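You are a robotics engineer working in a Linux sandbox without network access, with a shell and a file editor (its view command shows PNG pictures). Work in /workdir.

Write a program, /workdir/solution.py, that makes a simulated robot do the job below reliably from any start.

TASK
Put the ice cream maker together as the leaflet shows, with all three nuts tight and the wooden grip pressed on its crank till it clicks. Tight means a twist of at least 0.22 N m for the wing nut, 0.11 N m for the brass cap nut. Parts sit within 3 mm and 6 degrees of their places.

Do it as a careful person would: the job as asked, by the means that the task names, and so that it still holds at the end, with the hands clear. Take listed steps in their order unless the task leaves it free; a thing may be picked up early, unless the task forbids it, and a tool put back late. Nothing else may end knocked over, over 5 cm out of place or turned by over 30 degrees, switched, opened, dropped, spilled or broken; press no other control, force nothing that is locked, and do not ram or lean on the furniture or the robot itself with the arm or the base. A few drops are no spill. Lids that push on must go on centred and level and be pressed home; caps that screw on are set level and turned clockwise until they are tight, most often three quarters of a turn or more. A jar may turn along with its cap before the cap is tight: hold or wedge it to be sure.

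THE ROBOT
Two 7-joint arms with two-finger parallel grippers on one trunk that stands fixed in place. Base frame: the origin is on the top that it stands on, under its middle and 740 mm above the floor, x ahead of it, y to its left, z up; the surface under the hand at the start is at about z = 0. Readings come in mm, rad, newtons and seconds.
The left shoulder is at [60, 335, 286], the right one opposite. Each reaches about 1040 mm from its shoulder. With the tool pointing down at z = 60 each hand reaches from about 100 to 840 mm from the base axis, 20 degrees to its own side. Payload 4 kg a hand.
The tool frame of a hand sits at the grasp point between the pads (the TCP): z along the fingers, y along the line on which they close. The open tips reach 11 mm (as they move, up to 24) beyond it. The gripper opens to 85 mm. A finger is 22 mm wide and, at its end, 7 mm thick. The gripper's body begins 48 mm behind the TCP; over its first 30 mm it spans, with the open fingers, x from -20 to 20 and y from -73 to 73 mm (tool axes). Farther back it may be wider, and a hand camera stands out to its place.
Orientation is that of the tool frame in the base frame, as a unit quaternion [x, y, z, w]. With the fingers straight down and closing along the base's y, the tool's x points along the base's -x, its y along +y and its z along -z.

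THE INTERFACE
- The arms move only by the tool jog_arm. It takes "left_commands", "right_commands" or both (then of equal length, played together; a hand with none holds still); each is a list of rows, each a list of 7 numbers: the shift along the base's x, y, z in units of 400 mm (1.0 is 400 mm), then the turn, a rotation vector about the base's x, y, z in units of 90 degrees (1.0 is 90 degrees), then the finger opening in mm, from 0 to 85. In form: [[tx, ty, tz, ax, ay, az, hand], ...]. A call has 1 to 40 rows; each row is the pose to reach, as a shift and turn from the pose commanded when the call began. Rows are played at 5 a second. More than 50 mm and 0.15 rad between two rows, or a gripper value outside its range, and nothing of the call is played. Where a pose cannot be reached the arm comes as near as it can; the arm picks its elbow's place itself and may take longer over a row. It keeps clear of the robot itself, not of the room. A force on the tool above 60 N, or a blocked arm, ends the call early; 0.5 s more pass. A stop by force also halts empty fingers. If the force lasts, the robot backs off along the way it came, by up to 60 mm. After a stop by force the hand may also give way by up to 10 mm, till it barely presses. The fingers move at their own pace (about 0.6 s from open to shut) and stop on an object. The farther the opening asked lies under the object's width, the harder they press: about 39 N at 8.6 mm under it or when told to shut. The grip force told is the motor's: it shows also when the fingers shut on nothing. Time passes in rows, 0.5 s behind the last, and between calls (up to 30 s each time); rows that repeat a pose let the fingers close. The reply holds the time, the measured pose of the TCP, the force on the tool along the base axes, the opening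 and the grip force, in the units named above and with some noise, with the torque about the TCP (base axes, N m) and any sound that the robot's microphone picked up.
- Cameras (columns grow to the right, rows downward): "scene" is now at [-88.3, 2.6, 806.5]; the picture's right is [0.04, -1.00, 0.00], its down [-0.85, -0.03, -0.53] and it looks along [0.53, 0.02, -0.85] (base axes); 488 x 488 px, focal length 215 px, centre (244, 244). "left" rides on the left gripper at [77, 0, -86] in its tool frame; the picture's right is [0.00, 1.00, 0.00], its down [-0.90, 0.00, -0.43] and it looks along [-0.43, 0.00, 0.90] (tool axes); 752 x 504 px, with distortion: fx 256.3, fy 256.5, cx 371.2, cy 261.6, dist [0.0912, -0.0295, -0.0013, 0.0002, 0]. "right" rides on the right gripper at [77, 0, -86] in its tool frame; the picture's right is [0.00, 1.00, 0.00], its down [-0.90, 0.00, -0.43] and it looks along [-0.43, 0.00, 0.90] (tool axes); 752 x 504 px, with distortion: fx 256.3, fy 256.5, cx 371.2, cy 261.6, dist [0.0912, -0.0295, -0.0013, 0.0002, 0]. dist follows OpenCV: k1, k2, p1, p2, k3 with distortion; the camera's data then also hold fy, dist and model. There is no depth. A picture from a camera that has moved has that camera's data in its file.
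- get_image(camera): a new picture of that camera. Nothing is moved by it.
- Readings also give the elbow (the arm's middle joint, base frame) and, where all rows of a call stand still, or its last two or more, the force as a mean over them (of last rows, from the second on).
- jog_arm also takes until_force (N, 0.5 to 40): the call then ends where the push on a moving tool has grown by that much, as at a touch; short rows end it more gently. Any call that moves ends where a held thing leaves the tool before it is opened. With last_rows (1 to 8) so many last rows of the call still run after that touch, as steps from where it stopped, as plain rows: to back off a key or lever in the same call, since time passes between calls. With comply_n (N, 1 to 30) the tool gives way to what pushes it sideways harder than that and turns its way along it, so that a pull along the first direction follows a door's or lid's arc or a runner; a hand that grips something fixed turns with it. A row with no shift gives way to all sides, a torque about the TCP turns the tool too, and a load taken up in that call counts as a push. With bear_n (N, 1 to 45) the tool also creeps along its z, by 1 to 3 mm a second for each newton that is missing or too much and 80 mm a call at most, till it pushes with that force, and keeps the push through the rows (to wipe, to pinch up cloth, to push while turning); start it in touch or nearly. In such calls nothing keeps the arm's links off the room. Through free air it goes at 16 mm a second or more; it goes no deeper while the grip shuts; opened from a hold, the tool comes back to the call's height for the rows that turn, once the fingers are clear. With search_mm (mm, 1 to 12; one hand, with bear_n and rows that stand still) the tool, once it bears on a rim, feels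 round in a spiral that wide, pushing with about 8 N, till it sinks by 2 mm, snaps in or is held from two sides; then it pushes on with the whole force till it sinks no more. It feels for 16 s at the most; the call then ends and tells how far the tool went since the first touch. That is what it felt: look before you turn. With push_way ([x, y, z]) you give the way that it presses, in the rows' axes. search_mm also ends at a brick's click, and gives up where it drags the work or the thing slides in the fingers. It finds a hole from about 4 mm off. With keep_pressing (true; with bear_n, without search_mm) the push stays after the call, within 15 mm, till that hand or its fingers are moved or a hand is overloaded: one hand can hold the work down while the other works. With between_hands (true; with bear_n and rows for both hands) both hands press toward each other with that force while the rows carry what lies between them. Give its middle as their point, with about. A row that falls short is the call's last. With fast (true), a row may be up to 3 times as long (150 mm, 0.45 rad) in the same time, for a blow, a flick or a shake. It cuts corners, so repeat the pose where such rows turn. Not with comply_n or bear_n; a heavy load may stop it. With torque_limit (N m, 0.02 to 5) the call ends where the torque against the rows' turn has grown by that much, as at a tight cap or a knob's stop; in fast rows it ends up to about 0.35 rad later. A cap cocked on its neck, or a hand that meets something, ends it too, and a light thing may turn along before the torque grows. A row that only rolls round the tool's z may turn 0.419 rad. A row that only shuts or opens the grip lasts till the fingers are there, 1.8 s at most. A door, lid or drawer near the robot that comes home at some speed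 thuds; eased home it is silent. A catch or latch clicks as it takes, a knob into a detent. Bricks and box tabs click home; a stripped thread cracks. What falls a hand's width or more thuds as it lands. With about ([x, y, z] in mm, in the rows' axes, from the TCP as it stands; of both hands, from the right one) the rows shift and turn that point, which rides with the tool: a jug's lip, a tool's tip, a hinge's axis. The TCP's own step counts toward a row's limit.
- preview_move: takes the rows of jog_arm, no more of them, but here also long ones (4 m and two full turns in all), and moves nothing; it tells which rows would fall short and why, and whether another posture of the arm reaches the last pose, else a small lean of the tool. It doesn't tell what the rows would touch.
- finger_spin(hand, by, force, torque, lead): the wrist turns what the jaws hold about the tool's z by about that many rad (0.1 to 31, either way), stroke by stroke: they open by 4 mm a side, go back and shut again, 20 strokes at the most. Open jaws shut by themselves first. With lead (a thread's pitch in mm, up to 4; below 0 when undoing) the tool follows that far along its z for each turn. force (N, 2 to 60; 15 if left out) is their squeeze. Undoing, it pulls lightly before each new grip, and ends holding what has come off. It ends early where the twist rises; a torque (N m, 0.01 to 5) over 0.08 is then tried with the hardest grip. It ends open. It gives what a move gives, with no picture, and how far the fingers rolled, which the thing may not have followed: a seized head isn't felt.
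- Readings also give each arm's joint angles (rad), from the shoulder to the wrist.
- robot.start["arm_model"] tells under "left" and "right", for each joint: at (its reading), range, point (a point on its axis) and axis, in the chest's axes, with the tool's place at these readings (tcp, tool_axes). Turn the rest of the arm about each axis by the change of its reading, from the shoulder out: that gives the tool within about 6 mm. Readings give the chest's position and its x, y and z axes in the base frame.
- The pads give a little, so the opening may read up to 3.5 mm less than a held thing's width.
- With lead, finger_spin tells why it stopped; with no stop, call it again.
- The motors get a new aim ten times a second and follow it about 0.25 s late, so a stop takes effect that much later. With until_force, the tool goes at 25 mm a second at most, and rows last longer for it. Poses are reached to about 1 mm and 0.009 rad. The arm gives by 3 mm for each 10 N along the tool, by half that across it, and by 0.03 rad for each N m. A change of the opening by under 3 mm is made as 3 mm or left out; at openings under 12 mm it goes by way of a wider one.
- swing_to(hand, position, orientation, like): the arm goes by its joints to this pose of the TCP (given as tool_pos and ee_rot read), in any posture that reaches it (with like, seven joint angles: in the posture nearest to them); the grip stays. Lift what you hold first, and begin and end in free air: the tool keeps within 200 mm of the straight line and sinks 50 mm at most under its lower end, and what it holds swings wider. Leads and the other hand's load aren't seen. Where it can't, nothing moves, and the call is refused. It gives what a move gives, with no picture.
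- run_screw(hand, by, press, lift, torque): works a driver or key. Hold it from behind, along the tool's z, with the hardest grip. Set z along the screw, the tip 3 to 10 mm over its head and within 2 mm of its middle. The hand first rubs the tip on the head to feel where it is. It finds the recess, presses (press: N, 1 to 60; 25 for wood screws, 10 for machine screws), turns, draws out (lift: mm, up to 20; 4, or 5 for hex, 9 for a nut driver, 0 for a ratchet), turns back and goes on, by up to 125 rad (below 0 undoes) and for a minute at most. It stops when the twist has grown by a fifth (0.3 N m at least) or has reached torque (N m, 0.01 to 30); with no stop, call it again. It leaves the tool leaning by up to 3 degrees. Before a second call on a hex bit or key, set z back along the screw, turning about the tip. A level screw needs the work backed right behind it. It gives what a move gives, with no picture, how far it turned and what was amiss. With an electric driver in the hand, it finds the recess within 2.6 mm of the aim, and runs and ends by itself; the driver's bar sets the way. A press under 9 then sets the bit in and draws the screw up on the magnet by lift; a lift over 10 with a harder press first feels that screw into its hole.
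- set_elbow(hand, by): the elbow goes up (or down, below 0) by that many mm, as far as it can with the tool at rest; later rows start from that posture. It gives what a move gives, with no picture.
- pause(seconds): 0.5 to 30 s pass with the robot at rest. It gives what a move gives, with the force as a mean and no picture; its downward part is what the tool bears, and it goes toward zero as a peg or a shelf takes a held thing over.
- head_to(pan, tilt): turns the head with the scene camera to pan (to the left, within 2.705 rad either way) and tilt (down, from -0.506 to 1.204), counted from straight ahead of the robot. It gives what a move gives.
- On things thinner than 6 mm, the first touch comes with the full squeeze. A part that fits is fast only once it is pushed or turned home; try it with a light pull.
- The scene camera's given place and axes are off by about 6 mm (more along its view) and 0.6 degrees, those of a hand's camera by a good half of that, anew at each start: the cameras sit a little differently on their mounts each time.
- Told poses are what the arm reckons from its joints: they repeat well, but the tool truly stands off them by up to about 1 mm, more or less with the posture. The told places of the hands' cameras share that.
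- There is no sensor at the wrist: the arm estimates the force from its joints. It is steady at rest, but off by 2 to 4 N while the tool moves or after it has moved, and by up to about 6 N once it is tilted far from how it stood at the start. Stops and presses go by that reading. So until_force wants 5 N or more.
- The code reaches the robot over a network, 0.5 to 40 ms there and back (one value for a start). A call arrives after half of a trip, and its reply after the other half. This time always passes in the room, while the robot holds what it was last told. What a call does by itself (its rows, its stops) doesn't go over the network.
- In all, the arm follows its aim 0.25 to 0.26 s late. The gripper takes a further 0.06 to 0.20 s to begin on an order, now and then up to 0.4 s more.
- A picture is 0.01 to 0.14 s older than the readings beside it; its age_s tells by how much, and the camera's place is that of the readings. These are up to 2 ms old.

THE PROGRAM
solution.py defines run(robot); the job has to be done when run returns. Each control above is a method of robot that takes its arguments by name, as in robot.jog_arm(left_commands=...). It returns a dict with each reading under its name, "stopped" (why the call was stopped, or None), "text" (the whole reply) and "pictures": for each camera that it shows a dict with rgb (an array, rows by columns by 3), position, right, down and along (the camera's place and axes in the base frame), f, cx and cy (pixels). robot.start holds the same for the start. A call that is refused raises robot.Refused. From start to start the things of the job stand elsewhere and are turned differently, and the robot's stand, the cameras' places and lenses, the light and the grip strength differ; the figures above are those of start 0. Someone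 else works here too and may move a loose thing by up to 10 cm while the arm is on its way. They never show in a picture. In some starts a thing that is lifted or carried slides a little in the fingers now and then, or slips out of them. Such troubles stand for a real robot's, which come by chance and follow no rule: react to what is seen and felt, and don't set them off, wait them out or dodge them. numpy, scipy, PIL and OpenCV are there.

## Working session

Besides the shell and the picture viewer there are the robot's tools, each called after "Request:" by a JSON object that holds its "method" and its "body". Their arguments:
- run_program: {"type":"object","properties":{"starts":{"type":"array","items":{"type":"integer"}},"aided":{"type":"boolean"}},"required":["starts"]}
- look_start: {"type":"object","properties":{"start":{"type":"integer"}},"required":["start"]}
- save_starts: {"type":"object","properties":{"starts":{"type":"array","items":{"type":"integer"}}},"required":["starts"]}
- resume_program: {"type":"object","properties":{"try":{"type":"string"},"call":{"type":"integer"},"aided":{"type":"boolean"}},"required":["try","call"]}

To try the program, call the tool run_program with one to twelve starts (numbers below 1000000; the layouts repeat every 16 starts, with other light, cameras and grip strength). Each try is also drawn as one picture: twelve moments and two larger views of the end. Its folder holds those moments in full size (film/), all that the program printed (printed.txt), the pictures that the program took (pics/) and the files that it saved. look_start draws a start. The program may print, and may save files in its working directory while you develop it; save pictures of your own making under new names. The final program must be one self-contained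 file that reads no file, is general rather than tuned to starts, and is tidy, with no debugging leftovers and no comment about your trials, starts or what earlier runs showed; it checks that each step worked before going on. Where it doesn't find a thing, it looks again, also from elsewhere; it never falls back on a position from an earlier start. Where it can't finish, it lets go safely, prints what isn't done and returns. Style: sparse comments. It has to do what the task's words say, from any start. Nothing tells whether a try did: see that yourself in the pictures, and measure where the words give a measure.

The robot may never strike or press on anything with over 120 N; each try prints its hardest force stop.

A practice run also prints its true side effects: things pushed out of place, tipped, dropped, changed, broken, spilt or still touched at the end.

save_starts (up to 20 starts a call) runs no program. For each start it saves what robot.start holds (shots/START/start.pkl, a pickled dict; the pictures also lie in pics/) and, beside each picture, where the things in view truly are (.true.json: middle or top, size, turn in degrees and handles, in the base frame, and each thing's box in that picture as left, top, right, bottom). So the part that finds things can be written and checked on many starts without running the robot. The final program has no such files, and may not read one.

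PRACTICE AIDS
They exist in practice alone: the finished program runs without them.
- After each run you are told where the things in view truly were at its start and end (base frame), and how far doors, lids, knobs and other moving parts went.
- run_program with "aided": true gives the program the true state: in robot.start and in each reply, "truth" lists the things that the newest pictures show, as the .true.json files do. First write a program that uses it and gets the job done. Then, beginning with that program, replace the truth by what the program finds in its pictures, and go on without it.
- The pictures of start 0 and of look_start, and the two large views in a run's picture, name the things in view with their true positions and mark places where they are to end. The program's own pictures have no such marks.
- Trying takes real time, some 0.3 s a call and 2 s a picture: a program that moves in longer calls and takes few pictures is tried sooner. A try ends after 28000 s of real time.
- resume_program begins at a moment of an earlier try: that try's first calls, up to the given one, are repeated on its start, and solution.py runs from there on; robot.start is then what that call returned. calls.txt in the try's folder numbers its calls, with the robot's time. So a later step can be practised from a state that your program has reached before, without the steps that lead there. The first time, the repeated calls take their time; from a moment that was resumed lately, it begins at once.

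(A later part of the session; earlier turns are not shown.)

```bash
cd /workdir && cat src/k_fit.py src/l_job.py
```

```text
# ---------------------------------------------------------------- working on the machine

# The room that a hand takes up while it turns the cap nut.
SWEEP = Shape([lathe((28, 214), (28, 240), sides=16), lathe((28, 235), (55, 255), (55, 320), sides=16),
               lathe((103, 315), (103, 420), sides=16)])


LUG_MARKS = np.r_[grid([-124, -100, 100, 124], [-16, 16], [LUG_Z]), grid([-STUD_X, STUD_X], [-4, 4], [STUD_TOP])]
PAIL_MARKS = np.r_[LUG_MARKS, ring(100, RIM_Z, 16)]


def swings(most, step):
    return [upright(0, yaw * DEG) for yaw in range(-most, most + 1, step)]


# How far a part of the machine can be turned from its noted pose.
PLAY = {pail_kind: swings(8, 1),
        dasher_kind: [pose(R=axes(aside + (SHAFT_TOP - FOOT_Z) * EZ, EX)) for aside in spread(16, 4)],
        frame_kind: swings(8, 1), wing_kind: swings(42, 6),
        crank_kind: [T @ pose(R=turn(droop * DEG * EY)) for T in swings(18, 2) for droop in (0, 4, 7.5)]}


def pin_top(view, point, radius, within):
    """The middle of a pin's bright round end, which lies near the point and at its height."""
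    places, ways = point + spread(within, 0.25), ring(1, 0, 16)
    light = np.exp(view.tones[..., 2])
    inner, outer = (sample(light, view.project(places[:, None] + r * ways)).mean(1) for r in (radius - 0.6, radius + 0.6))
    return places[np.argmax(inner - 0.4 * outer)]


def round_about(step, twist=0.0):
    """Shifts and turns with which to try again, the smallest first."""
    shifts = np.r_[[0 * EZ], ring(step, 0, 6)[[0, 3, 1, 4, 2, 5]], ring(2 * step, 0, 10)]
    return np.c_[shifts, np.outer(np.resize([0, 1, -1, 2, -2], len(shifts)) * twist, EZ)]


def centred(T, point):
    return pose([*point[:2], T[2, 3]], T)


class Fitter(Carrier):
    """Brings parts to the machine, feeds them in and checks on them."""

    def sight(self, hand, X):
        """Moves so that the camera looks down on these points of the machine past the held part."""
        A, obstacles = hand.tool, self.obstacles()
        camera = A @ hand.mount
        ahead, over = unit(camera[:3, 2] * [1, 1, 0]), (X.mean(0) - camera[:3, 3]) * [1, 1, 0]
        options = []
        for along, across, rise in grid([0, 35, -35, -75, -130, -200, -280], [0, -45, 45, -75, 75], [0, 50]):
            T = shifted(A, over + along * ahead + across * np.cross(EZ, ahead) + rise * EZ)
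            view = hand.view_from(T)
            shown = view.shows(X, [(hand.held.kind.shape, T @ hand.hold)]) & view.inside(view.project(X), 25)
            options.append((gap(A, T)[0] / 1000 + between(view.eye - X.mean(0), EZ) - 3 * shown.mean(), T))
        for _, T in sorted(options, key=lambda option: option[0]):
            q = hand.arm.follow(hand.q, T)
            if q is not None and hand.line_clear(A, T, obstacles) and hand.links_clear(q, obstacles):
                hand.line(T)
                break
        view = self.check_hold(hand)
        self.find_pail(view)
        return view

    def find_pail(self, view):
        before = self.pail.T
        if not self.follow(self.pail, [view]) and not self.seek(self.pail, [view], self.pail.middle):
            raise Trouble("the pail is not where it was")
        self.settle(self.pail, [view])
        # Only the lugs tell the pail's heading.
        if view.shows(apply(self.pail.T, LUG_MARKS), self.occluders(self.pail)).mean() < 0.25:
            self.shift(self.pail, pose(self.pail.T[:3, 3], before))
        elif not self.frame.built_in:
            self.locate(self.pail, view)
        if self.frame.built_in and self.locate(self.frame, view):
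            seen = self.frame.T
            self.shift(self.pail, upright(seen[:3, 3] * [1, 1, 0], heading(seen[:3, 0])))
            self.frame.T = seen

    def locate(self, thing, view):
        """Fits a built-in part, whose height is known, to the view; tells whether it shows there."""
        shape, others = thing.kind.shape, self.occluders(thing)
        starts = thing.T @ PLAY.get(thing.kind, [np.eye(4)])
        T = max((slide(shape, start, [view], spread(4, 0.6), others, 0.7) for start in starts), key=lambda fit: fit[0])[1]
        T = refine(shape, T, [view], near(T, np.array([1, 1, 0.1]), np.array([0.003, 0.003, 0.04])), others, (2, 1.5))
        if support(shape, T, [view], others) < SEEN:
            return False
        self.shift(thing, T)
        return True

    def present(self, thing, marks):
        """Brings the part over its seat and looks at the marks, which are counted from under the seat.

        Gives the hand, the seat and the view.
        """
        hand, rise = self.fetch(thing), SEATS[thing.kind].rise
        for _ in range(3):
            before, hold = self.pail.T, hand.hold
            goal = self.bring(hand, self.seats(thing), rise)
            view = self.sight(hand, apply(centred(before, goal[:3, 3]), marks))
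            far, angle = gap(before, self.pail.T)
            if not hand.sure:
                raise Trouble(f"the {thing.kind.name} is not to be made out in the fingers")
            if far + STUD_X * angle < 12 and gap(hold, hand.hold)[1] < 6 * DEG:
                return hand, self.pail.T @ inverse(before) @ goal, view
        raise Trouble("things do not stay in their places")

    def feed(self, hand, goal, start, end, tries, step=1.5):
        """Lowers the held part from start to end above the goal, trying round about while it is stopped short."""
        over = up(goal, max(start, hand.part[2, 3] - goal[2, 3]))
        if gap(over, hand.part)[0] > 4:
            hand.move(over @ inverse(hand.hold), step=25)
        for count, offset in enumerate(tries):
            aim = moved_by(goal, offset)
            if count % 3 == 1:
                self.check_hold(hand)
            hand.ease(up(aim, start) @ inverse(hand.hold))
            hand.move(up(aim, start) @ inverse(hand.hold), step=15, within=1)
            hand.line(up(aim, end - 3) @ inverse(hand.hold), step=step, rest=2, until_force=7)
            self.feel_hold(hand)
            height = hand.part[2, 3] - goal[2, 3]
            if height < end + 2.5:
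                return aim
            hand.line(up(hand.tool, start - height), step=8)
        raise Trouble(f"the {hand.held.kind.name} does not go in")

    def release(self, hand, goal):
        """Lets go of a part that is in its seat, and sees that it stays there."""
        thing, T = hand.held, hand.part
        self.let_go(hand)
        thing.T, thing.built_in = thing.kind.twin(centred(goal, T[:3, 3]), T), True
        self.confirm(thing, hand.look())

    def confirm(self, thing, view):
        views = [view]
        while not self.locate(thing, views[-1]):
            if len(views) == 3:
                thing.T, thing.built_in = None, False
                raise Trouble(f"the {thing.kind.name} is not in its place")
            views.append(self.look_at(thing, views))
            self.find_pail(views[-1])

    def hover(self, thing, height, opening, hands, any_yaw=True):
        """Brings a hand over a built-in part; gives the hand and its pose with the TCP at that height on the part."""
        def above(yaw):
            return tool_down(apply(thing.T, height * EZ), heading(thing.T[:3, 0]) + yaw)

        options = []
        for hand, yaw in itertools.product(hands, np.arange(0, 360, 30 if any_yaw else 180) * DEG):
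            cost = hand.arm.postures(above(yaw))[1]
            if len(cost) and is_clear(*carried(hand_balls(opening), above(yaw)), self.obstacles(thing)):
                options.append((cost[0] + np.dot(gap(above(yaw), hand.tool), [0.003, 0.2]), hand, yaw))
        for _, hand, yaw in sorted(options, key=lambda option: option[0]):
            hand.other.park()
            if hand.reach(up(above(yaw), STAND_OFF)):
                hand.jaws(opening)
                self.confirm(thing, hand.look())
                if gap(up(above(yaw), STAND_OFF), hand.tool)[0] > 12:
                    return self.hover(thing, height, opening, hands, any_yaw)
                return hand, above(yaw)
        raise Trouble(f"no way to get at the {thing.kind.name}")

    def straddle(self, nut, hands):
        """Lowers open fingers round a nut on its thread."""
        pinch = nut.kind.pinches[0]
        hand, tool = self.hover(nut, pinch.point[2] - pinch.depth + tip_reach(pinch.width), 46, hands, not nut.kind.folds)
        hand.move(up(tool, 28), within=1.5)
        if hand.line(tool, step=3, rest=2, until_force=8):
            raise Trouble(f"the fingers do not get round the {nut.kind.name}")
        return hand

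    def screw(self, hand, nut, enough=3):
        """Turns the straddled nut until the twist has stopped it so often, or twice with next to no turn."""
        thread, stops, rolled = THREADS[nut.kind], 0, 0.0
        height = hand.tool[2, 3] - nut.T[2, 3]
        while stops < min(enough, 2 + (rolled > 0.2)):
            if nut.T[2, 3] < thread.home - 3 * thread.pitch:
                nut.T = up(nut.T, thread.home - nut.T[2, 3])
                raise Trouble(f"the {nut.kind.name} turns without getting tight")
            # Round wings, the fingers go back wide open and by just half a turn.
            if nut.kind.folds and hand.roll_room < 2.4:
                hand.jaws(50)
                hand.roll(-np.pi)
            stroke = min(hand.roll_room - 0.9, np.pi) if nut.kind.folds else 4 * np.pi
            place = [*nut.T[:2, 3], max(nut.T[2, 3], thread.home) + height]
            hand.move(tool_down(place, heading(-hand.tool[:3, 0])), within=1.5)
            rolled, stopped = hand.spin(by=stroke, force=thread.squeeze, torque=thread.torque, lead=thread.pitch)
            nut.T = up(nut.T @ upright(0, -rolled), -thread.pitch * rolled / (2 * np.pi))
            stops = stops + 1 if stopped else 0
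        if nut.T[2, 3] > thread.home + 2 * thread.pitch:
            raise Trouble(f"the {nut.kind.name} is stuck above its seat")
        nut.T = up(nut.T, thread.home - nut.T[2, 3])

    def locate_crank(self, view):
        """Notes the crank as level, for it droops only till the cap nut clamps it."""
        found = self.locate(self.crank, view)
        self.crank.T = upright(apply(self.pail.T, CRANK_Z * EZ), heading(self.crank.T[:3, 0]))
        return found

    def cage(self, aside, lean):
        """The tool's pose with the crank's pin between its fingers, which come from outside."""
        pin = apply(self.crank.T, [PIN_X, 0, PIN_TOP - 10])
        return back(tool_down(pin, heading(-self.crank.T[:3, 0]) + aside, lean), 15)

    def bracing(self):
        """How to hold the crank while the other hand is over the cap nut: hand, angles and posture."""
        obstacles = self.obstacles(self.crank)
        options = []
        for hand, angles in itertools.product(self.hands, grid(np.arange(-60, 61, 15) * DEG, np.array([55, 65, 75]) * DEG)):
            T = self.cage(*angles)
            strain = (hand.arm.strain(T[None, :3, 3], T[None, :3, 2])
                      + hand.other.arm.strain(self.cap.T[None, :3, 3], -EZ[None]))
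            options.append((strain[0] + angles[0] ** 2 + 2 * hand.outward * T[1, 2], hand, angles, T))
        for cost, hand, angles, T in sorted(options, key=lambda option: option[0]):
            balls = carried(hand_balls(30), [T, back(T, 40)])
            if np.isfinite(cost) and is_clear(*balls, [*obstacles, (SWEEP, self.pail.T)], 3):
                found = hand.posture_for(T, obstacles, ([back(T, STAND_OFF)],))
                if found:
                    return hand, angles, found[1]
        raise Trouble("no way to hold the crank")


# ---------------------------------------------------------------- the job

class Job(Fitter):
    """The leaflet's steps."""

    label_side = 1

    def take_stock(self):
        for hand in self.hands:
            hand.move(up(hand.tool, max(365 - hand.tool[2, 3], 0)), within=12)
        # A part that a first survey has missed is looked for again when its turn comes.
        wanted = [self.pail, self.leaflet] if self.calibrated else [t for t in self.things if t not in self.boards]
        views = self.survey(wanted) + self.examine(self.pail)
        label = np.array([(30 * np.sin(a), 93 * np.cos(a / 3), z) for a, z in grid([-0.8, 0, 0.8], [65, 80, 95])])
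        sides, plain = [self.pail.T, self.pail.T @ upright(0, np.pi)], []
        for T in sides:
            X = apply(T, label)
            shown = [sample(view.colour("pail"), view.project(X[view.shows(X, self.occluders(self.pail))]))
                     for view in views if unit(view.eye - X.mean(0)) @ T[:3, 1] > 0.15]
            plain.append(np.mean(np.concatenate([[0.5], *shown])))
        # The crank has to be held from outside, so it goes on facing away from the robot, and to the label afterwards.
        self.pail.T = max(sides, key=lambda T: T[0, 1])
        self.label_side = np.sign(sides[np.argmin(plain)][:3, 1] @ self.pail.T[:3, 1])

    def centre_dasher(self, within):
        self.dasher.T = upright([*within.middle[:2], FOOT_Z], heading(self.dasher.T[:3, 0]))

    def put_can(self):
        hand, goal, _ = self.present(self.can, PAIL_MARKS)
        self.release(hand, self.feed(hand, goal, 20, 0, round_about(1.5)))

    def put_dasher(self):
        hand, goal, view = self.present(self.dasher, PAIL_MARKS)
        self.locate(self.can, view)
        goal = centred(goal, self.can.middle)
        self.feed(hand, goal, 145, 115, round_about(2.5), step=3)
        self.feed(hand, goal, 115, 20, round_about(1.5)[:1], step=5)
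        self.release(hand, self.feed(hand, goal, 18, 0, round_about(1.5)))
        self.centre_dasher(self.can)

    def put_lid(self):
        hand, goal, view = self.present(self.lid, np.r_[ring(15, SHAFT_TOP, 8), ring(55, RIM_Z, 12)])
        self.locate(self.can, view)
        self.centre_dasher(self.can)
        # The dasher leans in the can until the lid has taken its shaft.
        self.locate(self.dasher, view)
        shaft_top = apply(self.dasher.T, (SHAFT_TOP - FOOT_Z) * EZ)
        self.centre_dasher(self.can)
        self.feed(hand, centred(goal, shaft_top), 80, 48, round_about(2.2)[:7], step=2)
        goal = centred(goal, self.can.middle)
        self.feed(hand, goal, 14, 2, round_about(1.2))
        hand.press(18)
        if hand.part[2, 3] > LID_Z + 4:
            raise Trouble("the lid does not go home")
        self.release(hand, goal)
        self.centre_dasher(self.lid)

    def put_frame(self):
        hand, goal, view = self.present(self.frame, LUG_MARKS)
        self.locate(self.lid, view)
        self.feed(hand, centred(goal, self.lid.middle), 52, 41, round_about(1.5))
        self.release(hand, self.feed(hand, goal, 39, 0, round_about(0.8, 0.3 * DEG)))

    def put_nut(self, nut):
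        top, radius = (STUD_TOP, STUD_END) if nut.kind is wing_kind else (SHAFT_TOP, SHAFT_END)
        hand, goal, view = self.present(nut, ring(20, top, 12))
        goal = centred(goal, pin_top(view, np.r_[goal[:2, 3], top], radius, 4))
        self.release(hand, self.feed(hand, goal, 11, 0, round_about(1.0), step=1))

    def fit_wing_nut(self, nut):
        if not nut.built_in:
            self.put_nut(nut)
        hand = self.straddle(nut, self.hands)
        self.screw(hand, nut)
        hand.withdraw(50)
        self.confirm(nut, hand.look())

    def put_crank(self):
        hand, goal, view = self.present(self.crank, ring(20, CRANK_Z, 12))
        goal = centred(goal, pin_top(view, apply(self.pail.T, SHAFT_TOP * EZ), SHAFT_END, 4))
        self.feed(hand, self.feed(hand, goal, 28, 19, round_about(1.2)), 16, 0, round_about(0.6, 11 * DEG))
        hand.move(turned(hand.tool, rotvec_of(goal @ inverse(hand.part)) * EZ, hand.part[:3, 3]), within=1)
        self.release(hand, goal)
        self.crank.T = upright(goal[:3, 3], heading(self.crank.T[:3, 0]))

    def fit_cap(self):
        if not self.cap.built_in:
            self.put_nut(self.cap)
        holder, angles, posture = self.bracing()
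        hand = self.straddle(self.cap, [holder.other])
        holder.jaws(30)
        holder.travel(posture)
        self.locate_crank(holder.look())
        holder.move(back(self.cage(*angles), 30), within=1.5)
        if holder.line(self.cage(*angles), step=4, rest=2, until_force=8):
            raise Trouble("the fingers do not get round the crank's pin")
        holder.jaws(0)
        if holder.width < 4:
            raise Trouble("the crank's pin is not between the fingers")
        # Held level and pulled, the crank keeps the shaft's square in the middle of its play till the nut clamps it.
        droop = min(2.5 * (self.cap.T[2, 3] - THREADS[cap_kind].home), 8)
        grasp, self.crank.T = inverse(self.crank.T) @ holder.tool, self.seats(self.crank)[0]
        holder.line(self.crank.T @ shifted(grasp, [4, 0, droop]), step=3, rest=2)
        self.screw(hand, self.cap, enough=1)
        holder.jaws(15)
        self.screw(hand, self.cap)
        hand.withdraw(50)
        holder.withdraw(30)
        self.confirm(self.cap, hand.look())

    def put_grip(self):
        hand, goal, view = self.present(self.grip, ring(25, CRANK_Z + PIN_TOP, 12))
        if not self.locate(self.crank, view):
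            raise Trouble("the crank is not to be seen")
        goal = centred(goal, pin_top(view, apply(self.crank.T, [PIN_X, 0, PIN_TOP]), PIN_END, 3))
        self.release(hand, self.feed(hand, goal, 34, 1.5, round_about(1.2), step=1.2))

    def fit_grip(self):
        if not self.grip.built_in:
            self.sounds = ""
            self.put_grip()
        hand, tool = self.hover(self.grip, GRIP.points[:, 2].max() + tip_reach(0), 0, self.hands)
        hand.move(up(tool, 10), within=1.5)
        hand.line(up(tool, -4), step=1.5, until_force=6)
        for force in (20, 26, 33):
            hand.press(force)
            if "snap" in self.sounds or "click" in self.sounds:
                break
        else:
            raise Trouble("the grip has not clicked")
        hand.line(back(hand.tool, STAND_OFF), step=15)
        hand.jaws(60)
        self.confirm(self.grip, hand.look())

    def aim_crank(self):
        """Pushes the crank round by its grip, with loose fingers, till it points to the pail's label."""
        if not self.grip.built_in:
            self.fit_grip()
        pinch = grip_kind.pinches[0]
        height = pinch.point[2] - pinch.depth + tip_reach(pinch.width)
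        for _ in range(8):
            self.grip.T = upright(self.grip.T[:3, 3], heading(self.grip.middle - self.pail.middle))
            hand, tool = self.hover(self.grip, height, 46, self.hands, any_yaw=False)
            view = hand.look()
            self.find_pail(view)
            self.confirm(self.grip, view)
            miss = wrap(heading(self.label_side * self.pail.T[:3, 1]) - heading(self.grip.middle - self.pail.middle))
            if abs(miss) < 2.5 * DEG:
                return
            tool = centred(tool, self.grip.middle)
            hand.move(up(tool, 28), within=1.5)
            hand.ease(tool, step=3)
            hand.jaws(pinch.width + 3)
            slack = np.sign(miss) * 1.5 / PIN_X
            arc = np.linspace(0, np.clip(miss, -1.1, 1.1) + slack, 3 + int(10 * abs(miss)))[1:]
            hand.trace([turned(tool, angle * EZ, self.pail.middle) for angle in arc], rest=2, until_force=10)
            done = rotvec_of(hand.tool @ inverse(tool))[2] - slack
            for part in (self.crank, self.grip):
                part.T = turned(part.T, done * EZ, self.pail.middle)
            hand.withdraw(46)
        raise Trouble("the crank does not stay where it is turned")

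    def free(self, hand, anyhow=False):
        """Gets the hand empty and out of whatever it was in."""
        if hand.held is not None:
            hand.line(up(hand.tool, 15), step=5)
            self.check_hold(hand)
            thing, T, hanging = hand.held, hand.part, [-hand.hold[2, :3]] * anyhow
            if norm((T[:3, 3] - self.pail.middle)[:2]) < 150:
                hand.line(up(hand.tool, max(260 - thing.kind.lowest(T), 0)), step=8)
            spots = [poses[np.argsort(costs)] for poses, _, costs in self.stopovers(thing, T, more=hanging)]
            self.set_down(hand, np.concatenate(spots or [np.zeros((0, 4, 4))]))
        elif not hand.swing_clear(hand.q, hand.q, self.obstacles(), 20):
            hand.jaws(hand.width + 15)
            hand.line(back(hand.tool, 50), step=10)

    def tidy_up(self, last):
        """Frees the hands; at the last also parks them, and lowers a part that cannot be carried off."""
        for hand in self.hands:
            for attempt in range(3):
                try:
                    if last and attempt == 2 and hand.held is not None:
                        hand.line(up(hand.tool, -hand.held.kind.lowest(hand.part) - 2), step=3, until_force=7)
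                        self.let_go(hand)
                    self.free(hand, anyhow=attempt > 0)
                    if last:
                        hand.park()
                    break
                except Exception as trouble:
                    print(f"Trouble in freeing the {hand.side} hand: {trouble}")

    def steps(self):
        wing_nuts = [(f"tightening wing nut {k + 1}", functools.partial(self.fit_wing_nut, nut))
                     for k, nut in enumerate(self.wing_nuts)]
        return [("finding the parts", self.take_stock), ("putting the can in", self.put_can),
                ("putting the dasher in", self.put_dasher), ("pressing the lid on", self.put_lid),
                ("putting the frame on", self.put_frame), *wing_nuts, ("putting the crank on", self.put_crank),
                ("tightening the cap nut", self.fit_cap), ("pressing the grip on", self.fit_grip),
                ("turning the crank to the label", self.aim_crank)]

    def manage(self, name, step):
        """Tries a step a few times; tells whether it worked."""
        failures = 0
        while failures < 10:
            try:
                if failures and self.pail.T is not None:
                    self.find_pail(self.examine(self.pail)[-1])
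                step()
                return True
            except Exception as trouble:
                print(f"Trouble in {name}: {trouble}")
                failures += 4 if isinstance(trouble, Lost) else 1
                self.tidy_up(last=False)
        return False

    def assemble(self):
        steps = self.steps()
        while steps and self.manage(*steps[0]):
            steps.pop(0)
        self.tidy_up(last=True)
        print("Not done: " + ", ".join(name for name, _ in steps) if steps else "The ice cream maker is put together.")


def run(robot):
    Job(robot).assemble()
```

```bash
cd /workdir && cat src/i_plan.py; cat src/d_arm.py
```

```text
# ---------------------------------------------------------------- choosing grasps

BULGES = np.r_[np.concatenate(WRIST), box(-30, 30, -45, 45, -100, -58), box(-14, 14, -50, 50, -38, -22)]
BULGES = BULGES[ConvexHull(BULGES).vertices]
NARROW = 14


class Access(NamedTuple):
    """How a hand gets to a grasp: with open fingers from behind, with the thing from above."""
    cost: float
    tool: np.ndarray
    opening: float
    lift: np.ndarray
    behind: np.ndarray
    above: np.ndarray


class Plan(NamedTuple):
    """One carry: to the part's seat if goals is None, else to one of the goals on the table."""
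    cost: float
    hand: Hand
    grasp: np.ndarray
    pinch: Pinch
    goals: object


def awkwardness(hand, kind, poses, grasps, widths):
    """A quick estimate of the cost of each grasp (columns) with the thing at each pose (rows)."""
    R = poses[:, :3, :3].transpose(0, 2, 1)
    places, pointing = grasps[:, :3, 3] @ R + poses[:, None, :3, 3], grasps[:, :3, 2] @ R
    upward = np.einsum("pi,gij->pgj", poses[:, 2, :3], grasps[:, :3, :3])
    tips = (places[..., 2] + tip_reach(widths) * upward[..., 2] - 11 * np.abs(upward[..., 0])
            - (widths / 2 + 7.5) * np.abs(upward[..., 1]))
    possible = (upward[..., 2] < 0.05) & (np.abs(upward[..., 1]) < 0.6) & (tips > kind.lowest(poses)[:, None] + 0.85)
    upward, places, pointing = upward[possible], places[possible], pointing[possible]
    lowest = places[:, 2] + (upward @ BULGES.T).min(1)
    cost = np.full(possible.shape, np.inf)
    cost[possible] = np.where(lowest > 7, hand.arm.strain(places, pointing), np.inf) + (
        (np.arccos(np.clip(-upward[:, 2], -1, 1)) / 0.9) ** 2 + (upward[:, 1] / 0.3) ** 2
        + np.maximum(20 - lowest, 0) / 8)
    return cost


def ranked(costs, count):
    """The indices of the lowest finite costs."""
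    order = np.argsort(costs, None)[:count]
    return zip(*np.unravel_index(order[np.isfinite(costs.flat[order])], costs.shape))


class Planner(Cell):
    """Chooses how to take a part and where to put it down on the way."""

    def access(self, hand, thing, T, grasp, width, rise=None):
        """The way to the grasp with the thing at T: lying about, or in its seat if rise is given."""
        kind, tool = thing.kind, T @ grasp
        obstacles = self.obstacles(thing)
        if not is_clear(*carried(hand_balls(round(width)), tool), obstacles):
            return None
        way = [back(tool, share * STAND_OFF) for share in (0, 0.15, 0.4, 0.7, 1)]
        loose, cost = self.obstacles(thing, *self.boards), np.inf
        for play, handicap in ((20, 0.0), (12, 0.7), (7, 3.0)):
            balls = carried(hand_balls(round(width + play)), way)
            if handicap < cost and is_clear(*balls, obstacles + [(kind.bulk, T)] * (hand.held is not thing)):
                for margin, price in ((2, 1.6), (7, 0.6)):
                    sunk = [(board.kind.shape, up(board.T, -margin)) for board in self.boards if board.T is not None]
                    handicap += price * (not is_clear(*balls, loose + sunk, margin))
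                if handicap < cost:
                    cost, opening = handicap, round(width + play)
        if np.isinf(cost):
            return None
        lift = (rise or 50) * EZ
        if rise is None:
            load = np.r_[hand_balls(round(width)), kind.balls_at(inverse(grasp))]
            for aside in (0 * EZ, *ring(20, 0, 8), None):
                if aside is None:
                    cost += 5
                elif is_clear(*carried(load, [shifted(tool, k * (lift + aside)) for k in (0.3, 0.6, 1)]), loose):
                    lift = lift + aside
                    break
        for margin, price in ((40, 0), (NARROW, 4)):
            found = hand.posture_for(tool, obstacles, ([way[-1]], [shifted(tool, lift)]), margin)
            if found:
                return Access(cost + price + 0.5 * hand.arm.cost(np.array(found)).max(), tool, opening, lift, *found[1:])
        return None

    def spot_costs(self, thing, X):
        """How far these places fall short of being level, roomy and within easy reach."""
        floors, reach = self.floors(X), min(thing.kind.radius, 60) + 12
        room = depth_within(self.table, X) - thing.kind.radius
        cost = np.where(room > 40, 2 * np.maximum(1 - room / 140, 0) ** 2, np.inf)
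        cost += np.min([((norm(X - hand.arm.shoulder) - 580) / 200) ** 2 for hand in self.hands], 0)
        for aside in ring(0.7 * reach + 8, 0, 12):
            cost[self.floors(X + aside) != floors] = np.inf
        for shape, T in self.obstacles(thing):
            skin = apply(T, np.concatenate(shape.skins))
            skin = skin[skin[:, 2] > (9.5 if shape.solids[0] is SLAB else 0)]
            room = cKDTree(skin[:, :2]).query(X[:, :2])[0] - reach
            cost += np.where(room > 10, 3 * np.maximum(1 - room / (50 + min(skin[:, 2].max(), 150)), 0) ** 2, np.inf)
        return cost

    def free_spots(self, thing, T, count=5):
        """Good places for the thing, as points on the table or on a board, with their costs."""
        X = grid(np.arange(200.0, 720, 15), np.arange(-420.0, 520, 15), [0])
        X[:, 2] = self.floors(X)
        cost, spots = self.spot_costs(thing, X), []
        if thing.kind.rolls:
            cost += norm((X - T[:3, 3])[:, :2]) / 120 + X[:, 2] / 10 + np.maximum(240 - depth_within(self.table, X), 0) / 60
        while len(spots) < count and np.isfinite(cost.min()):
            spots.append((X[cost.argmin()], cost.min()))
            cost[norm(X - spots[-1][0]) < 90] = np.inf
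        return spots

    def stopovers(self, thing, T, share=1.0, more=()):
        """Poses to let go of the thing in, those it then comes to rest in, and their costs.

        Upright ones come first, then ones lying about like T. The hand turns it only that share of the way.
        """
        kind, now = thing.kind, T[2, :3]
        lying = [rest for rest in sum(kind.rests, []) if abs(rest[2]) < 0.1]
        side = kind.nearest(lying, now) if lying else now
        turns = [(side, EZ)] * (kind is not dasher_kind)
        if lying and (now[2] < 0.9 or abs(kind.rests[0][0][2]) < 0.1):
            turns.append((now, side))
        spots, balls = self.free_spots(thing, T), kind.balls_at(np.eye(4), 10)
        for start, end in turns + [(way, way) for way in more]:
            found = []
            for (spot, cost), yaw in itertools.product(spots, np.arange(24) * 15 * DEG):
                poses = [shifted(kind.resting(way, yaw, spot[2]), spot * [1, 1, 0])
                         for way in (unit(start + share * (end - start)), end)]
                if is_clear(*carried(balls, up(poses[1], 13)), self.obstacles(thing)):
                    found.append((*poses, cost + 2 * kind.rolls * max(gap(poses[0], T)[1] - 1.5, 0)))
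            if found:
                yield [np.array(column) for column in zip(*found)]

    def within_grasp(self, thing, T):
        grasps, pinches = thing.kind.grasps
        widths = np.array([pinch.width for pinch in pinches])
        costs = np.array([awkwardness(hand, thing.kind, T[None], grasps, widths)[0] for hand in self.hands])
        return any(self.access(self.hands[h], thing, T, grasps[k], widths[k]) for h, k in ranked(costs, 8))

    def pushes(self, thing):
        """Shifts for which the thing has a free run, those that bring it best into the open first."""
        kind, obstacles = thing.kind, self.obstacles(thing)
        body = kind.balls_at(up(thing.T, 1), -1)
        shifts = np.array([shift for length in (30, 55, 85, 120, 170) for shift in ring(length, 0, 24)
                           if depth_within(self.table, thing.middle + shift) > kind.radius + 40
                           and is_clear(*carried(body, along_line(np.eye(4), pose(shift), 8)), obstacles)]).reshape(-1, 3)
        X = thing.middle + shifts
        tall = np.concatenate([apply(T, skin) for shape, T in obstacles for skin in shape.skins])
        room = cKDTree(tall[(tall[:, 2] > 25) & (tall[:, 2] < 250), :2]).query(X[:, :2])[0] - kind.radius
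        costs = np.minimum(self.spot_costs(thing, X), 6) + norm(shifts) / 50 + np.maximum(50 - room, 0) / 5
        return shifts[np.argsort(costs + [8 * (not self.within_grasp(thing, shifted(thing.T, shift))) for shift in shifts])]

    def push_plan(self, thing):
        """How shut fingers can push the thing into the open: hand, posture to come from, start and end."""
        kind, obstacles, fingers = thing.kind, self.obstacles(thing), hand_balls(0)
        for shift, lean, yaw, height in itertools.product(
                self.pushes(thing), (0, 20, -20, 35, -35, 50, -50), (2, 6, 0, 4, 1, 3, 5, 7), (2, 10.5)):
            T = tool_down(thing.middle, heading(shift) + yaw * np.pi / 4, lean * DEG)
            T = shifted(T, -tip_reach(0) * T[:3, 2] * [1, 1, 0])
            T = up(T, max(kind.lowest(thing.T), 0) + height - np.min(apply(T, fingers[:, :3])[:, 2] - fingers[:, 3]))
            starts = (shifted(T, -unit(shift) * far) for far in np.arange(0, kind.radius + 30, 4))
            start = next((U for U in starts if is_clear(*carried(fingers, U), [(kind.bulk, thing.T)], 4)), T)
            if start is T or not is_clear(*carried(fingers + [0, 0, 0, 1], start), obstacles):
                continue
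            end, behind = shifted(start, shift + 5 * unit(shift)), back(start, STAND_OFF)
            way = [*along_line(start, behind, 15), *along_line(start, end, 10)]
            if is_clear(*carried(fingers + [0, 0, 0, 1], way), obstacles):
                for hand in sorted(self.hands, key=lambda hand: norm(thing.middle - hand.arm.shoulder)):
                    found = hand.posture_for(start, obstacles, ([behind], [end, back(end, STAND_OFF)]), NARROW)
                    if found:
                        return hand, found[1], start, end
        return None

    def seats(self, thing):
        """The poses in the machine that are open to the part."""
        poses = self.pail.T @ SEATS[thing.kind].places
        for other in self.about(thing):
            if other.kind is thing.kind and other.built_in:
                poses = poses[norm(poses[:, :3, 3] - other.T[:3, 3]) > 50]
        return poses

    def plan(self, thing, regrasp_cost, aside=False):
        """The first carry of the cheapest way from where the thing lies to its seat, or None.

        With aside it is one that ends on the table. What cannot be turned right over is tipped and let fall.
        """
        if thing.kind.folds == 0 and abs(thing.T[2, 2]) < 0.98:
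            thing.T = thing.T @ upright(0, heading(thing.T[2, :3]) - np.pi / 2)
        shares = (1, 0.67, 0.4) if thing.T[2, 2] < 0.5 else (1,)
        return next(filter(None, (self.cheapest(thing, regrasp_cost, aside, share) for share in shares)), None)

    def cheapest(self, thing, regrasp_cost, aside, share):
        seat, (grasps, pinches) = SEATS[thing.kind], thing.kind.grasps
        own, widths = np.array([(pinch.cost, pinch.width) for pinch in pinches]).T
        allowed = np.array([seat.allows(grasp, pinch) for grasp, pinch in zip(grasps, pinches)])

        def estimate(poses):
            return np.array([awkwardness(hand, thing.kind, poses, grasps, widths) for hand in self.hands])

        # By hand, goal and grasp: the cost from setting the thing down there on, and from taking it up there on.
        goals = rests = self.seats(thing)
        onward, seats = estimate(goals) + np.where(allowed, 0, np.inf), len(goals)
        again = np.zeros_like(onward)
        for poses, ends, costs in self.stopovers(thing, thing.T, share):
            there = estimate(poses)
            taken = (there if share == 1 else estimate(ends)) + own + onward.min(1, keepdims=True)
            rest = taken.min((0, 2)) + 0.5 * costs + regrasp_cost
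            onward, again = np.hstack([onward, there + rest[:, None]]), np.hstack([again, taken])
            goals, rests = np.r_[goals, poses], np.r_[rests, ends]
        onward[:, :seats * aside] = np.inf

        @functools.cache
        def retaking(j):
            """What taking it up again at this goal costs beyond the estimate."""
            for h, k in ranked(again[:, j], 8):
                way = self.access(self.hands[h], thing, rests[j], grasps[k], widths[k])
                if way:
                    return way.cost + again[h, j, k] - again[:, j].min()
            return np.inf

        first = estimate(thing.T[None])[:, 0] + own
        for hand, grasp in thing.failed_grasps:
            first[self.hands.index(hand)] += 1.2 * (np.sum(grasps[:, :3, :3] * grasp[:3, :3], (1, 2)) > 2.85)
        best = Plan(np.inf, None, None, None, None)
        for h, k in ranked(first + onward.min(1), 500):
            if first[h, k] + onward[h, :, k].min() + 0.6 > best.cost:
                break
            hand = self.hands[h]
            pick = self.access(hand, thing, thing.T, grasps[k], widths[k])
            order = [j for j, in ranked(onward[h, :, k], 40)] if pick else []
            for j in order:
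                cost = first[h, k] + pick.cost + onward[h, j, k]
                if cost + 0.3 > best.cost:
                    break
                put = self.access(hand, thing, goals[j], grasps[k], widths[k], seat.rise if j < seats else None)
                cost += np.inf if put is None else put.cost + (0 if j < seats else retaking(j))
                if cost < best.cost:
                    spots = None if j < seats else goals[[j, *[i for i in order if i >= seats]]]
                    best = Plan(cost, hand, grasps[k], pinches[k], spots)
        return best if best.hand else None

# ---------------------------------------------------------------- arms

def spin(axis, angles):
    return turn(np.multiply.outer(angles, axis))


def zyz(R):
    return (np.arctan2(R[:, 1, 2], R[:, 0, 2]), np.arccos(np.clip(R[:, 2, 2], -1, 1)),
            np.arctan2(R[:, 2, 1], -R[:, 2, 0]))


class Arm:
    """Kinematics of one arm, for choosing postures."""

    def __init__(self, model, chest):
        self.at = np.array(model["at"])
        self.point = np.array(model["point"]) + chest
        self.axis = unit(model["axis"])
        self.low, self.high = np.array(model["range"]).T
        self.tool = pose(np.array(model["tcp"]) + chest, np.array(model["tool_axes"]).T)
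        tools, joints, ways = self.forward(np.zeros((1, 7)))
        self.rest = tools[0, :3, :3]
        self.sign = np.sign(ways[0].sum(1))
        self.shoulder = np.r_[joints[0, 0, :2], joints[0, 1, 2]]
        self.upper, self.fore, self.hand = np.diff(np.r_[joints[0, [1, 3, 5], 2], tools[0, 2, 3]])

    def forward(self, q):
        """Tool poses, joint places and joint axes for rows of joint angles."""
        R, t = np.tile(np.eye(3), (len(q), 1, 1)), np.zeros((len(q), 3))
        joints, ways = [], []
        for i in range(7):
            joints.append(R @ self.point[i] + t)
            ways.append(R @ self.axis[i])
            R = R @ spin(self.axis[i], q[:, i] - self.at[i])
            t = joints[-1] - R @ self.point[i]
        T = np.tile(np.eye(4), (len(q), 1, 1))
        T[:, :3, :3], T[:, :3, 3] = R @ self.tool[:3, :3], R @ self.tool[:3, 3] + t
        return T, np.stack(joints, 1), np.stack(ways, 1)

    def tool_at(self, q):
        return self.forward(q[None])[0][0]

    def room(self, q):
        return np.minimum(q - self.low, self.high - q)

    def cost(self, q):
        """How near rows of joint angles are to limits and to stretched joints."""
        return (8 * np.sum(np.maximum(0.45 - self.room(q), 0) ** 2, 1) + 0.06 * np.sum(q[:, [0, 2, 4]] ** 2, 1)
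                + 6 * np.maximum(0.7 - q[:, 3], 0) ** 2 + 4 * np.maximum(0.35 - np.abs(q[:, 5]), 0))

    def postures(self, T, swivels=np.arange(-75, 76, 15) * DEG):
        """Joint angles that reach the pose with the elbow up, each with a cost."""
        swivel, shoulder_flip, wrist_flip = grid(swivels, [0, 1], [0, 1]).T
        wrist = np.tile(T[:3, 3] - self.hand * T[:3, 2] - self.shoulder, (len(swivel), 1))
        if not 215 < norm(wrist[0]) < self.upper + self.fore + 5:
            return np.zeros((0, 7)), np.zeros(0)
        for _ in range(3):
            d = np.minimum(norm(wrist), self.upper + self.fore - 0.5)[:, None]
            n = unit(wrist)
            up = unit(EZ - n * n[:, 2:])
            ahead = (d * d + self.upper ** 2 - self.fore ** 2) / (2 * d)
            out = np.cos(swivel)[:, None] * up + np.sin(swivel)[:, None] * np.cross(n, up)
            elbow = ahead * n + np.sqrt(np.maximum(self.upper ** 2 - ahead ** 2, 1)) * out
            e1, e2 = unit(elbow), unit(d * n - elbow)
            R = axes(e1, e2)
            bend = np.arccos(np.clip(np.sum(e1 * e2, 1), -1, 1))
            rest = (R @ spin(EY, bend)).transpose(0, 2, 1) @ T[:3, :3] @ self.rest.T
            q = np.stack([*zyz(R), bend, *zyz(rest)], 1)
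            for first, flip in ((0, shoulder_flip), (4, wrist_flip)):
                q[:, [first, first + 2]] += np.pi * flip[:, None]
                q[:, first + 1] *= 1 - 2 * flip
            q = wrap(q * self.sign)
            error = self.forward(q)[0][:, :3, 3] - T[:3, 3]
            wrist = wrist - error
        good = (norm(error) < 4) & (self.room(q).min(1) > 0.04) & (q[:, 3] > 0.25)
        cost = self.cost(q) + 0.8 * swivel ** 2 + 0.3 * wrist_flip
        order = np.flatnonzero(good)[np.argsort(cost[good])]
        return q[order], cost[order]

    def strain(self, places, pointing):
        """A quick estimate of the postures' cost for many places and directions of the tool."""
        wrist = places - self.hand * pointing - self.shoulder
        d = norm(wrist)[..., None]
        ahead = (d * d + self.upper ** 2 - self.fore ** 2) / (2 * d)
        n = wrist / d
        elbow = ahead * n + np.sqrt(np.maximum(self.upper ** 2 - ahead ** 2, 1)) * unit(EZ - n * n[..., 2:])
        bend = np.arccos(np.clip(np.sum(unit(wrist - elbow) * pointing, -1), -1, 1))
        d = d[..., 0]
        cost = ((d - 520) / 210) ** 4 + 12 * np.maximum(bend - 1.6, 0) ** 2 + 4 * np.maximum(0.35 - bend, 0)
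        return np.where((d > 235) & (d < self.upper + self.fore - 6) & (bend < 2.45), cost, np.inf)

    def towards(self, q, T, stiff=300.0):
        """Moves the joints from q as near to the pose as they get; stiff weighs the angles."""
        far, angle = gap(T, self.tool_at(q))
        weight = np.repeat([1, stiff], 3)
        for k in [*range(int(far / 30 + angle / 0.2) + 1, 0, -1), 1, 1, 1]:
            tools, joints, ways = self.forward(q[None])
            miss = np.r_[T[:3, 3] - tools[0, :3, 3], rotvec_of(T @ inverse(tools[0]))] * weight
            J = np.c_[np.cross(ways[0], tools[0, :3, 3] - joints[0]), ways[0]].T * weight[:, None]
            free = np.clip(self.room(q) / 0.3, 0.15, 1)
            step = free * (J.T @ np.linalg.solve(J * free @ J.T + 100 * np.eye(6), miss / k))
            q = np.clip(q + step / max(1, np.abs(step).max() / 0.3), self.low + 0.05, self.high - 0.05)
            q[3] = max(q[3], 0.25)
        return q

    def follow(self, q, T):
        """The posture that a straight move from q to the pose ends in, or None."""
        q = self.towards(q, T)
        far, angle = gap(T, self.tool_at(q))
        return q if far < 1 and angle < 0.01 else None

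    def links(self, q):
        """The middle of the upper arm, the elbow, the wrist and the flange, for rows of angles."""
        tools, joints, _ = self.forward(q)
        return np.concatenate([joints[:, [2, 3, 5]], (tools[:, :3, 3] - 190 * tools[:, :3, 2])[:, None]], 1)
```

```bash
cd /workdir && cat dev/offline.py dev/lg.sh dev/sum.sh; grep -n "lid" runs/063_start226/printed.txt | head; X='xxxx' W=200 sh dev/lg.sh 063_start226 2>/dev/null | sed -n 95,200p
```

```text
exec(open('/workdir/dev/lib.py').read())
TRUE = {'pail': 'ice cream pail', 'can': 'cream can', 'dasher': 'dasher', 'lid': 'can lid', 'frame': 'cross frame', 'crank': 'crank arm', 'cap nut': 'brass cap nut', 'grip': 'crank grip', 'wing nut': 'wing nut', 'board': 'ice cream parts board', 'leaflet': 'ice cream maker leaflet'}
class Fake:
    class Refused(Exception): pass
def rundir(i): return glob.glob(f'/workdir/runs/01[45]_start{16 + i % 16}')[0]
def offline(i, cls=None, tag='examined', run=None):
    state = pickle.load(open((run or rundir(i)) + f'/state_{tag}.pkl', 'rb'))
    r = Fake(); r.start = {**pickle.load(open(f'/workdir/shots/{16 + i % 16}/start.pkl', 'rb')), **state['start']}
    job = (cls or Cell)(r); job.table, job.calibrated = state['table'], True
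    for t, x in zip(job.things, state['things']): t.T, t.built_in = x
    for h, x in zip(job.hands, state['hands']):
        h.told_mount, h.mount, h.tint = x[:3]; T = h.arm.forward(h.home[None])[0][0]
        job.reply.update({h.side + '_tool_pos': T[:3, 3], h.side + '_ee_rot': Rotation.from_matrix(T[:3, :3]).as_quat(), h.side + '_joint angles': h.home})
    return job
def run_views(c, run, upto=None):
    """views of the survey, from the run's pictures"""
    out = []; scene = None
    for f in sorted(glob.glob(run + '/pics/*.png')):
        side = f[:-4].split('_')[-1]
        if f.split('/')[-1].startswith('000'): continue
        p = json.load(open(f[:-3] + 'json')); p['rgb'] = cv2.imread(f)[..., ::-1].copy()
        if side == 'scene':
            scene = View(p, told_camera(p), robot=[(STAND, np.eye(4))] + [h.as_obstacle() for h in c.hands]); scene.tint = table_tint([scene]); break
        out.append(c.hands[side == 'right'].view_of(p))
    return out, scene
def vload(run, name):
    z = pickle.load(open(glob.glob(f'/workdir/runs/{run}/{name}*.pkl')[0], 'rb'))
    return View(z[0], z[1], z[2], z[5], [(STAND, np.eye(4))], z[3]), z[4]
#!/bin/sh
# lg.sh run [from_call to_call] : compact log
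R=$(ls -d /workdir/runs/$1* | tail -1)
awk -v a=${2:-0} -v b=${3:-99999} '$1+0>=a && $1+0<=b' $R/log.txt | sed -e "s/(right hand): the force on the tool changed by as much as was asked.*/TOUCH/; s/(left hand): the force on the tool changed by as much as was asked.*/TOUCH/; s/{'until_force': \(.\)}/uf\1/; s/  */ /g; s/ z\[ *-*0\.0* *-*0\.0* *1\.0* *\]//; s/, 'push_way': \[0, 0, -1\]//; s/{'by.*'lead': [0-9.]*}//; s/the twist at the wrist rose to the torque asked for/TWIST/; s/'fingers rolled'/rolled/" | grep -v -E "${X:-^$}" | cut -c1-${W:-170}
#!/bin/sh
# sum.sh run : one line per start
for r in /workdir/runs/$1_*; do echo "$(basename $r): $(grep -E '=====|END' $r/log.txt | awk '{printf "%s:%s ", ($3=="END"?"END":$4), $1} $3=="END" {print $2, $5, $7}')"; grep -E '!!!!!|Error' $r/log.txt | cut -c1-130; done
2:Trouble in pressing the lid on: the right arm did not get there (stopped (right hand): the held thing left the tool; the commanded pose is now the measured one)
3:Trouble in freeing the right hand: the lid slipped out of the fingers
4:Trouble in pressing the lid on: the lid is not to be made out
5:Trouble in pressing the lid on: the lid is not to be made out
6:Trouble in pressing the lid on: the lid is not to be found
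7:Not done: pressing the lid on, putting the frame on, tightening wing nut 1, tightening wing nut 2, putting the crank on, tightening the cap nut, pressing the grip on, turning the crank to the label
361 935s study lid -> () [ 809.7 -490.5 33.7] z[-0.242 0.269 -0.932] yaw -137.0 like 0.04 
384 982s survey -> [7] (5.4s)
388 994s study lid -> () [ 926.1 -374.2 33.6] z[-0.158 0.292 -0.943] yaw -151.3 like 0.36 
411 1064s survey -> [7] (5.7s)
417 1084s study lid -> () [ 5.8 -0.3 26.4] z[-0.019 -0.135 -0.991] yaw -1.0 like 0.32 
417 1084s !!!!! TROUBLE the lid is not to be made out
419 1088s free -> None 
419 1088s free -> None 
424 1102s study pail -> [1] [383.1 -28.6 0.1] z[-0.001 0.001 1. ] yaw -44.9 like 0.90 
427 1114s study pail -> [2] [382.6 -29. 0.3] z[0.001 0.003 1. ] yaw -45.0 like 0.90 0.82 
427 1114s locate pail -> True [381.9 -29.3 0.4] z[0.005 0.004 1. ] yaw -45.1 sup 0.94 like 0.82 
427 1114s find_pail -> None [381.9 -29.3 0.4] z[0.005 0.004 1. ] yaw -45.1 
489 1304s SWING [0.775, -0.026, -0.29, 1.808, 0.131, 1.464, -2.243] [1.08, -0.03, 0.0, 1.82, 0.14, 1.47, -2.26] [220. 120. 335.]
497 1330s survey -> [7] (16.5s)
501 1342s study lid -> () [ 832.9 -493. 35. ] z[ 0.273 0.305 -0.913] yaw 142.8 like 0.35 
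524 1385s survey -> [7] (5.7s)
528 1397s study lid -> () [ 927.4 -372.8 33.9] z[-0.118 0.367 -0.923] yaw -157.3 like 0.36 
551 1467s survey -> [7] (5.9s)
556 1486s study lid -> [1] [ 2.4 -3.6 0. ] yaw -131.3 like 0.28 
561 1494s study lid -> [1] [ 3.7 -1. 0. ] yaw -131.3 like 0.28 0.38 
566 1504s study lid -> () [ 3.7 -1. 0. ] yaw -131.3 like 0.38 0.27 
616 1645s survey -> [7] (11.8s)
620 1656s study lid -> () [ 828.8 -479.2 29.4] z[-0.136 0.312 -0.94 ] yaw -142.5 like 0.31 
620 1656s !!!!! TROUBLE the lid is not to be made out
620 1656s free -> None 
620 1656s free -> None 
625 1666s study pail -> [1] [383.2 -28.4 0.1] z[-0.001 0.001 1. ] yaw -44.9 like 0.89 
628 1678s study pail -> [2] [382.9 -28.8 0.2] z[0.001 0.002 1. ] yaw -45.0 like 0.89 0.83 
628 1678s locate pail -> True [382.3 -29.3 0.4] z[0.004 0.004 1. ] yaw -45.1 sup 0.95 like 0.82 
628 1678s find_pail -> None [382.3 -29.3 0.4] z[0.004 0.004 1. ] yaw -45.1 
644 1734s SWING [0.763, -0.023, -0.304, 1.806, 0.133, 1.466, -2.246] [1.08, -0.03, 0.0, 1.82, 0.14, 1.47, -2.26] [220. 120. 335.]
652 1761s survey -> [7] (5.5s)
656 1776s study lid -> () [ 808.5 -488.2 33.6] z[-0.249 0.295 -0.922] yaw -138.0 like 0.04 
679 1823s survey -> [7] (5.7s)
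683 1834s study lid -> () [ 929.6 -370.2 33.7] z[-0.129 0.301 -0.945] yaw -161.5 like 0.32 
752 2040s survey TROUBLE the lid is not to be found
752 2040s !!!!! TROUBLE the lid is not to be found
752 2040s free -> None 
752 2040s free -> None 
752 2040s STATE s3 call 752
752 2040s free -> None 
752 2040s free -> None 
752 2040s END cpu 200 mem 565
```

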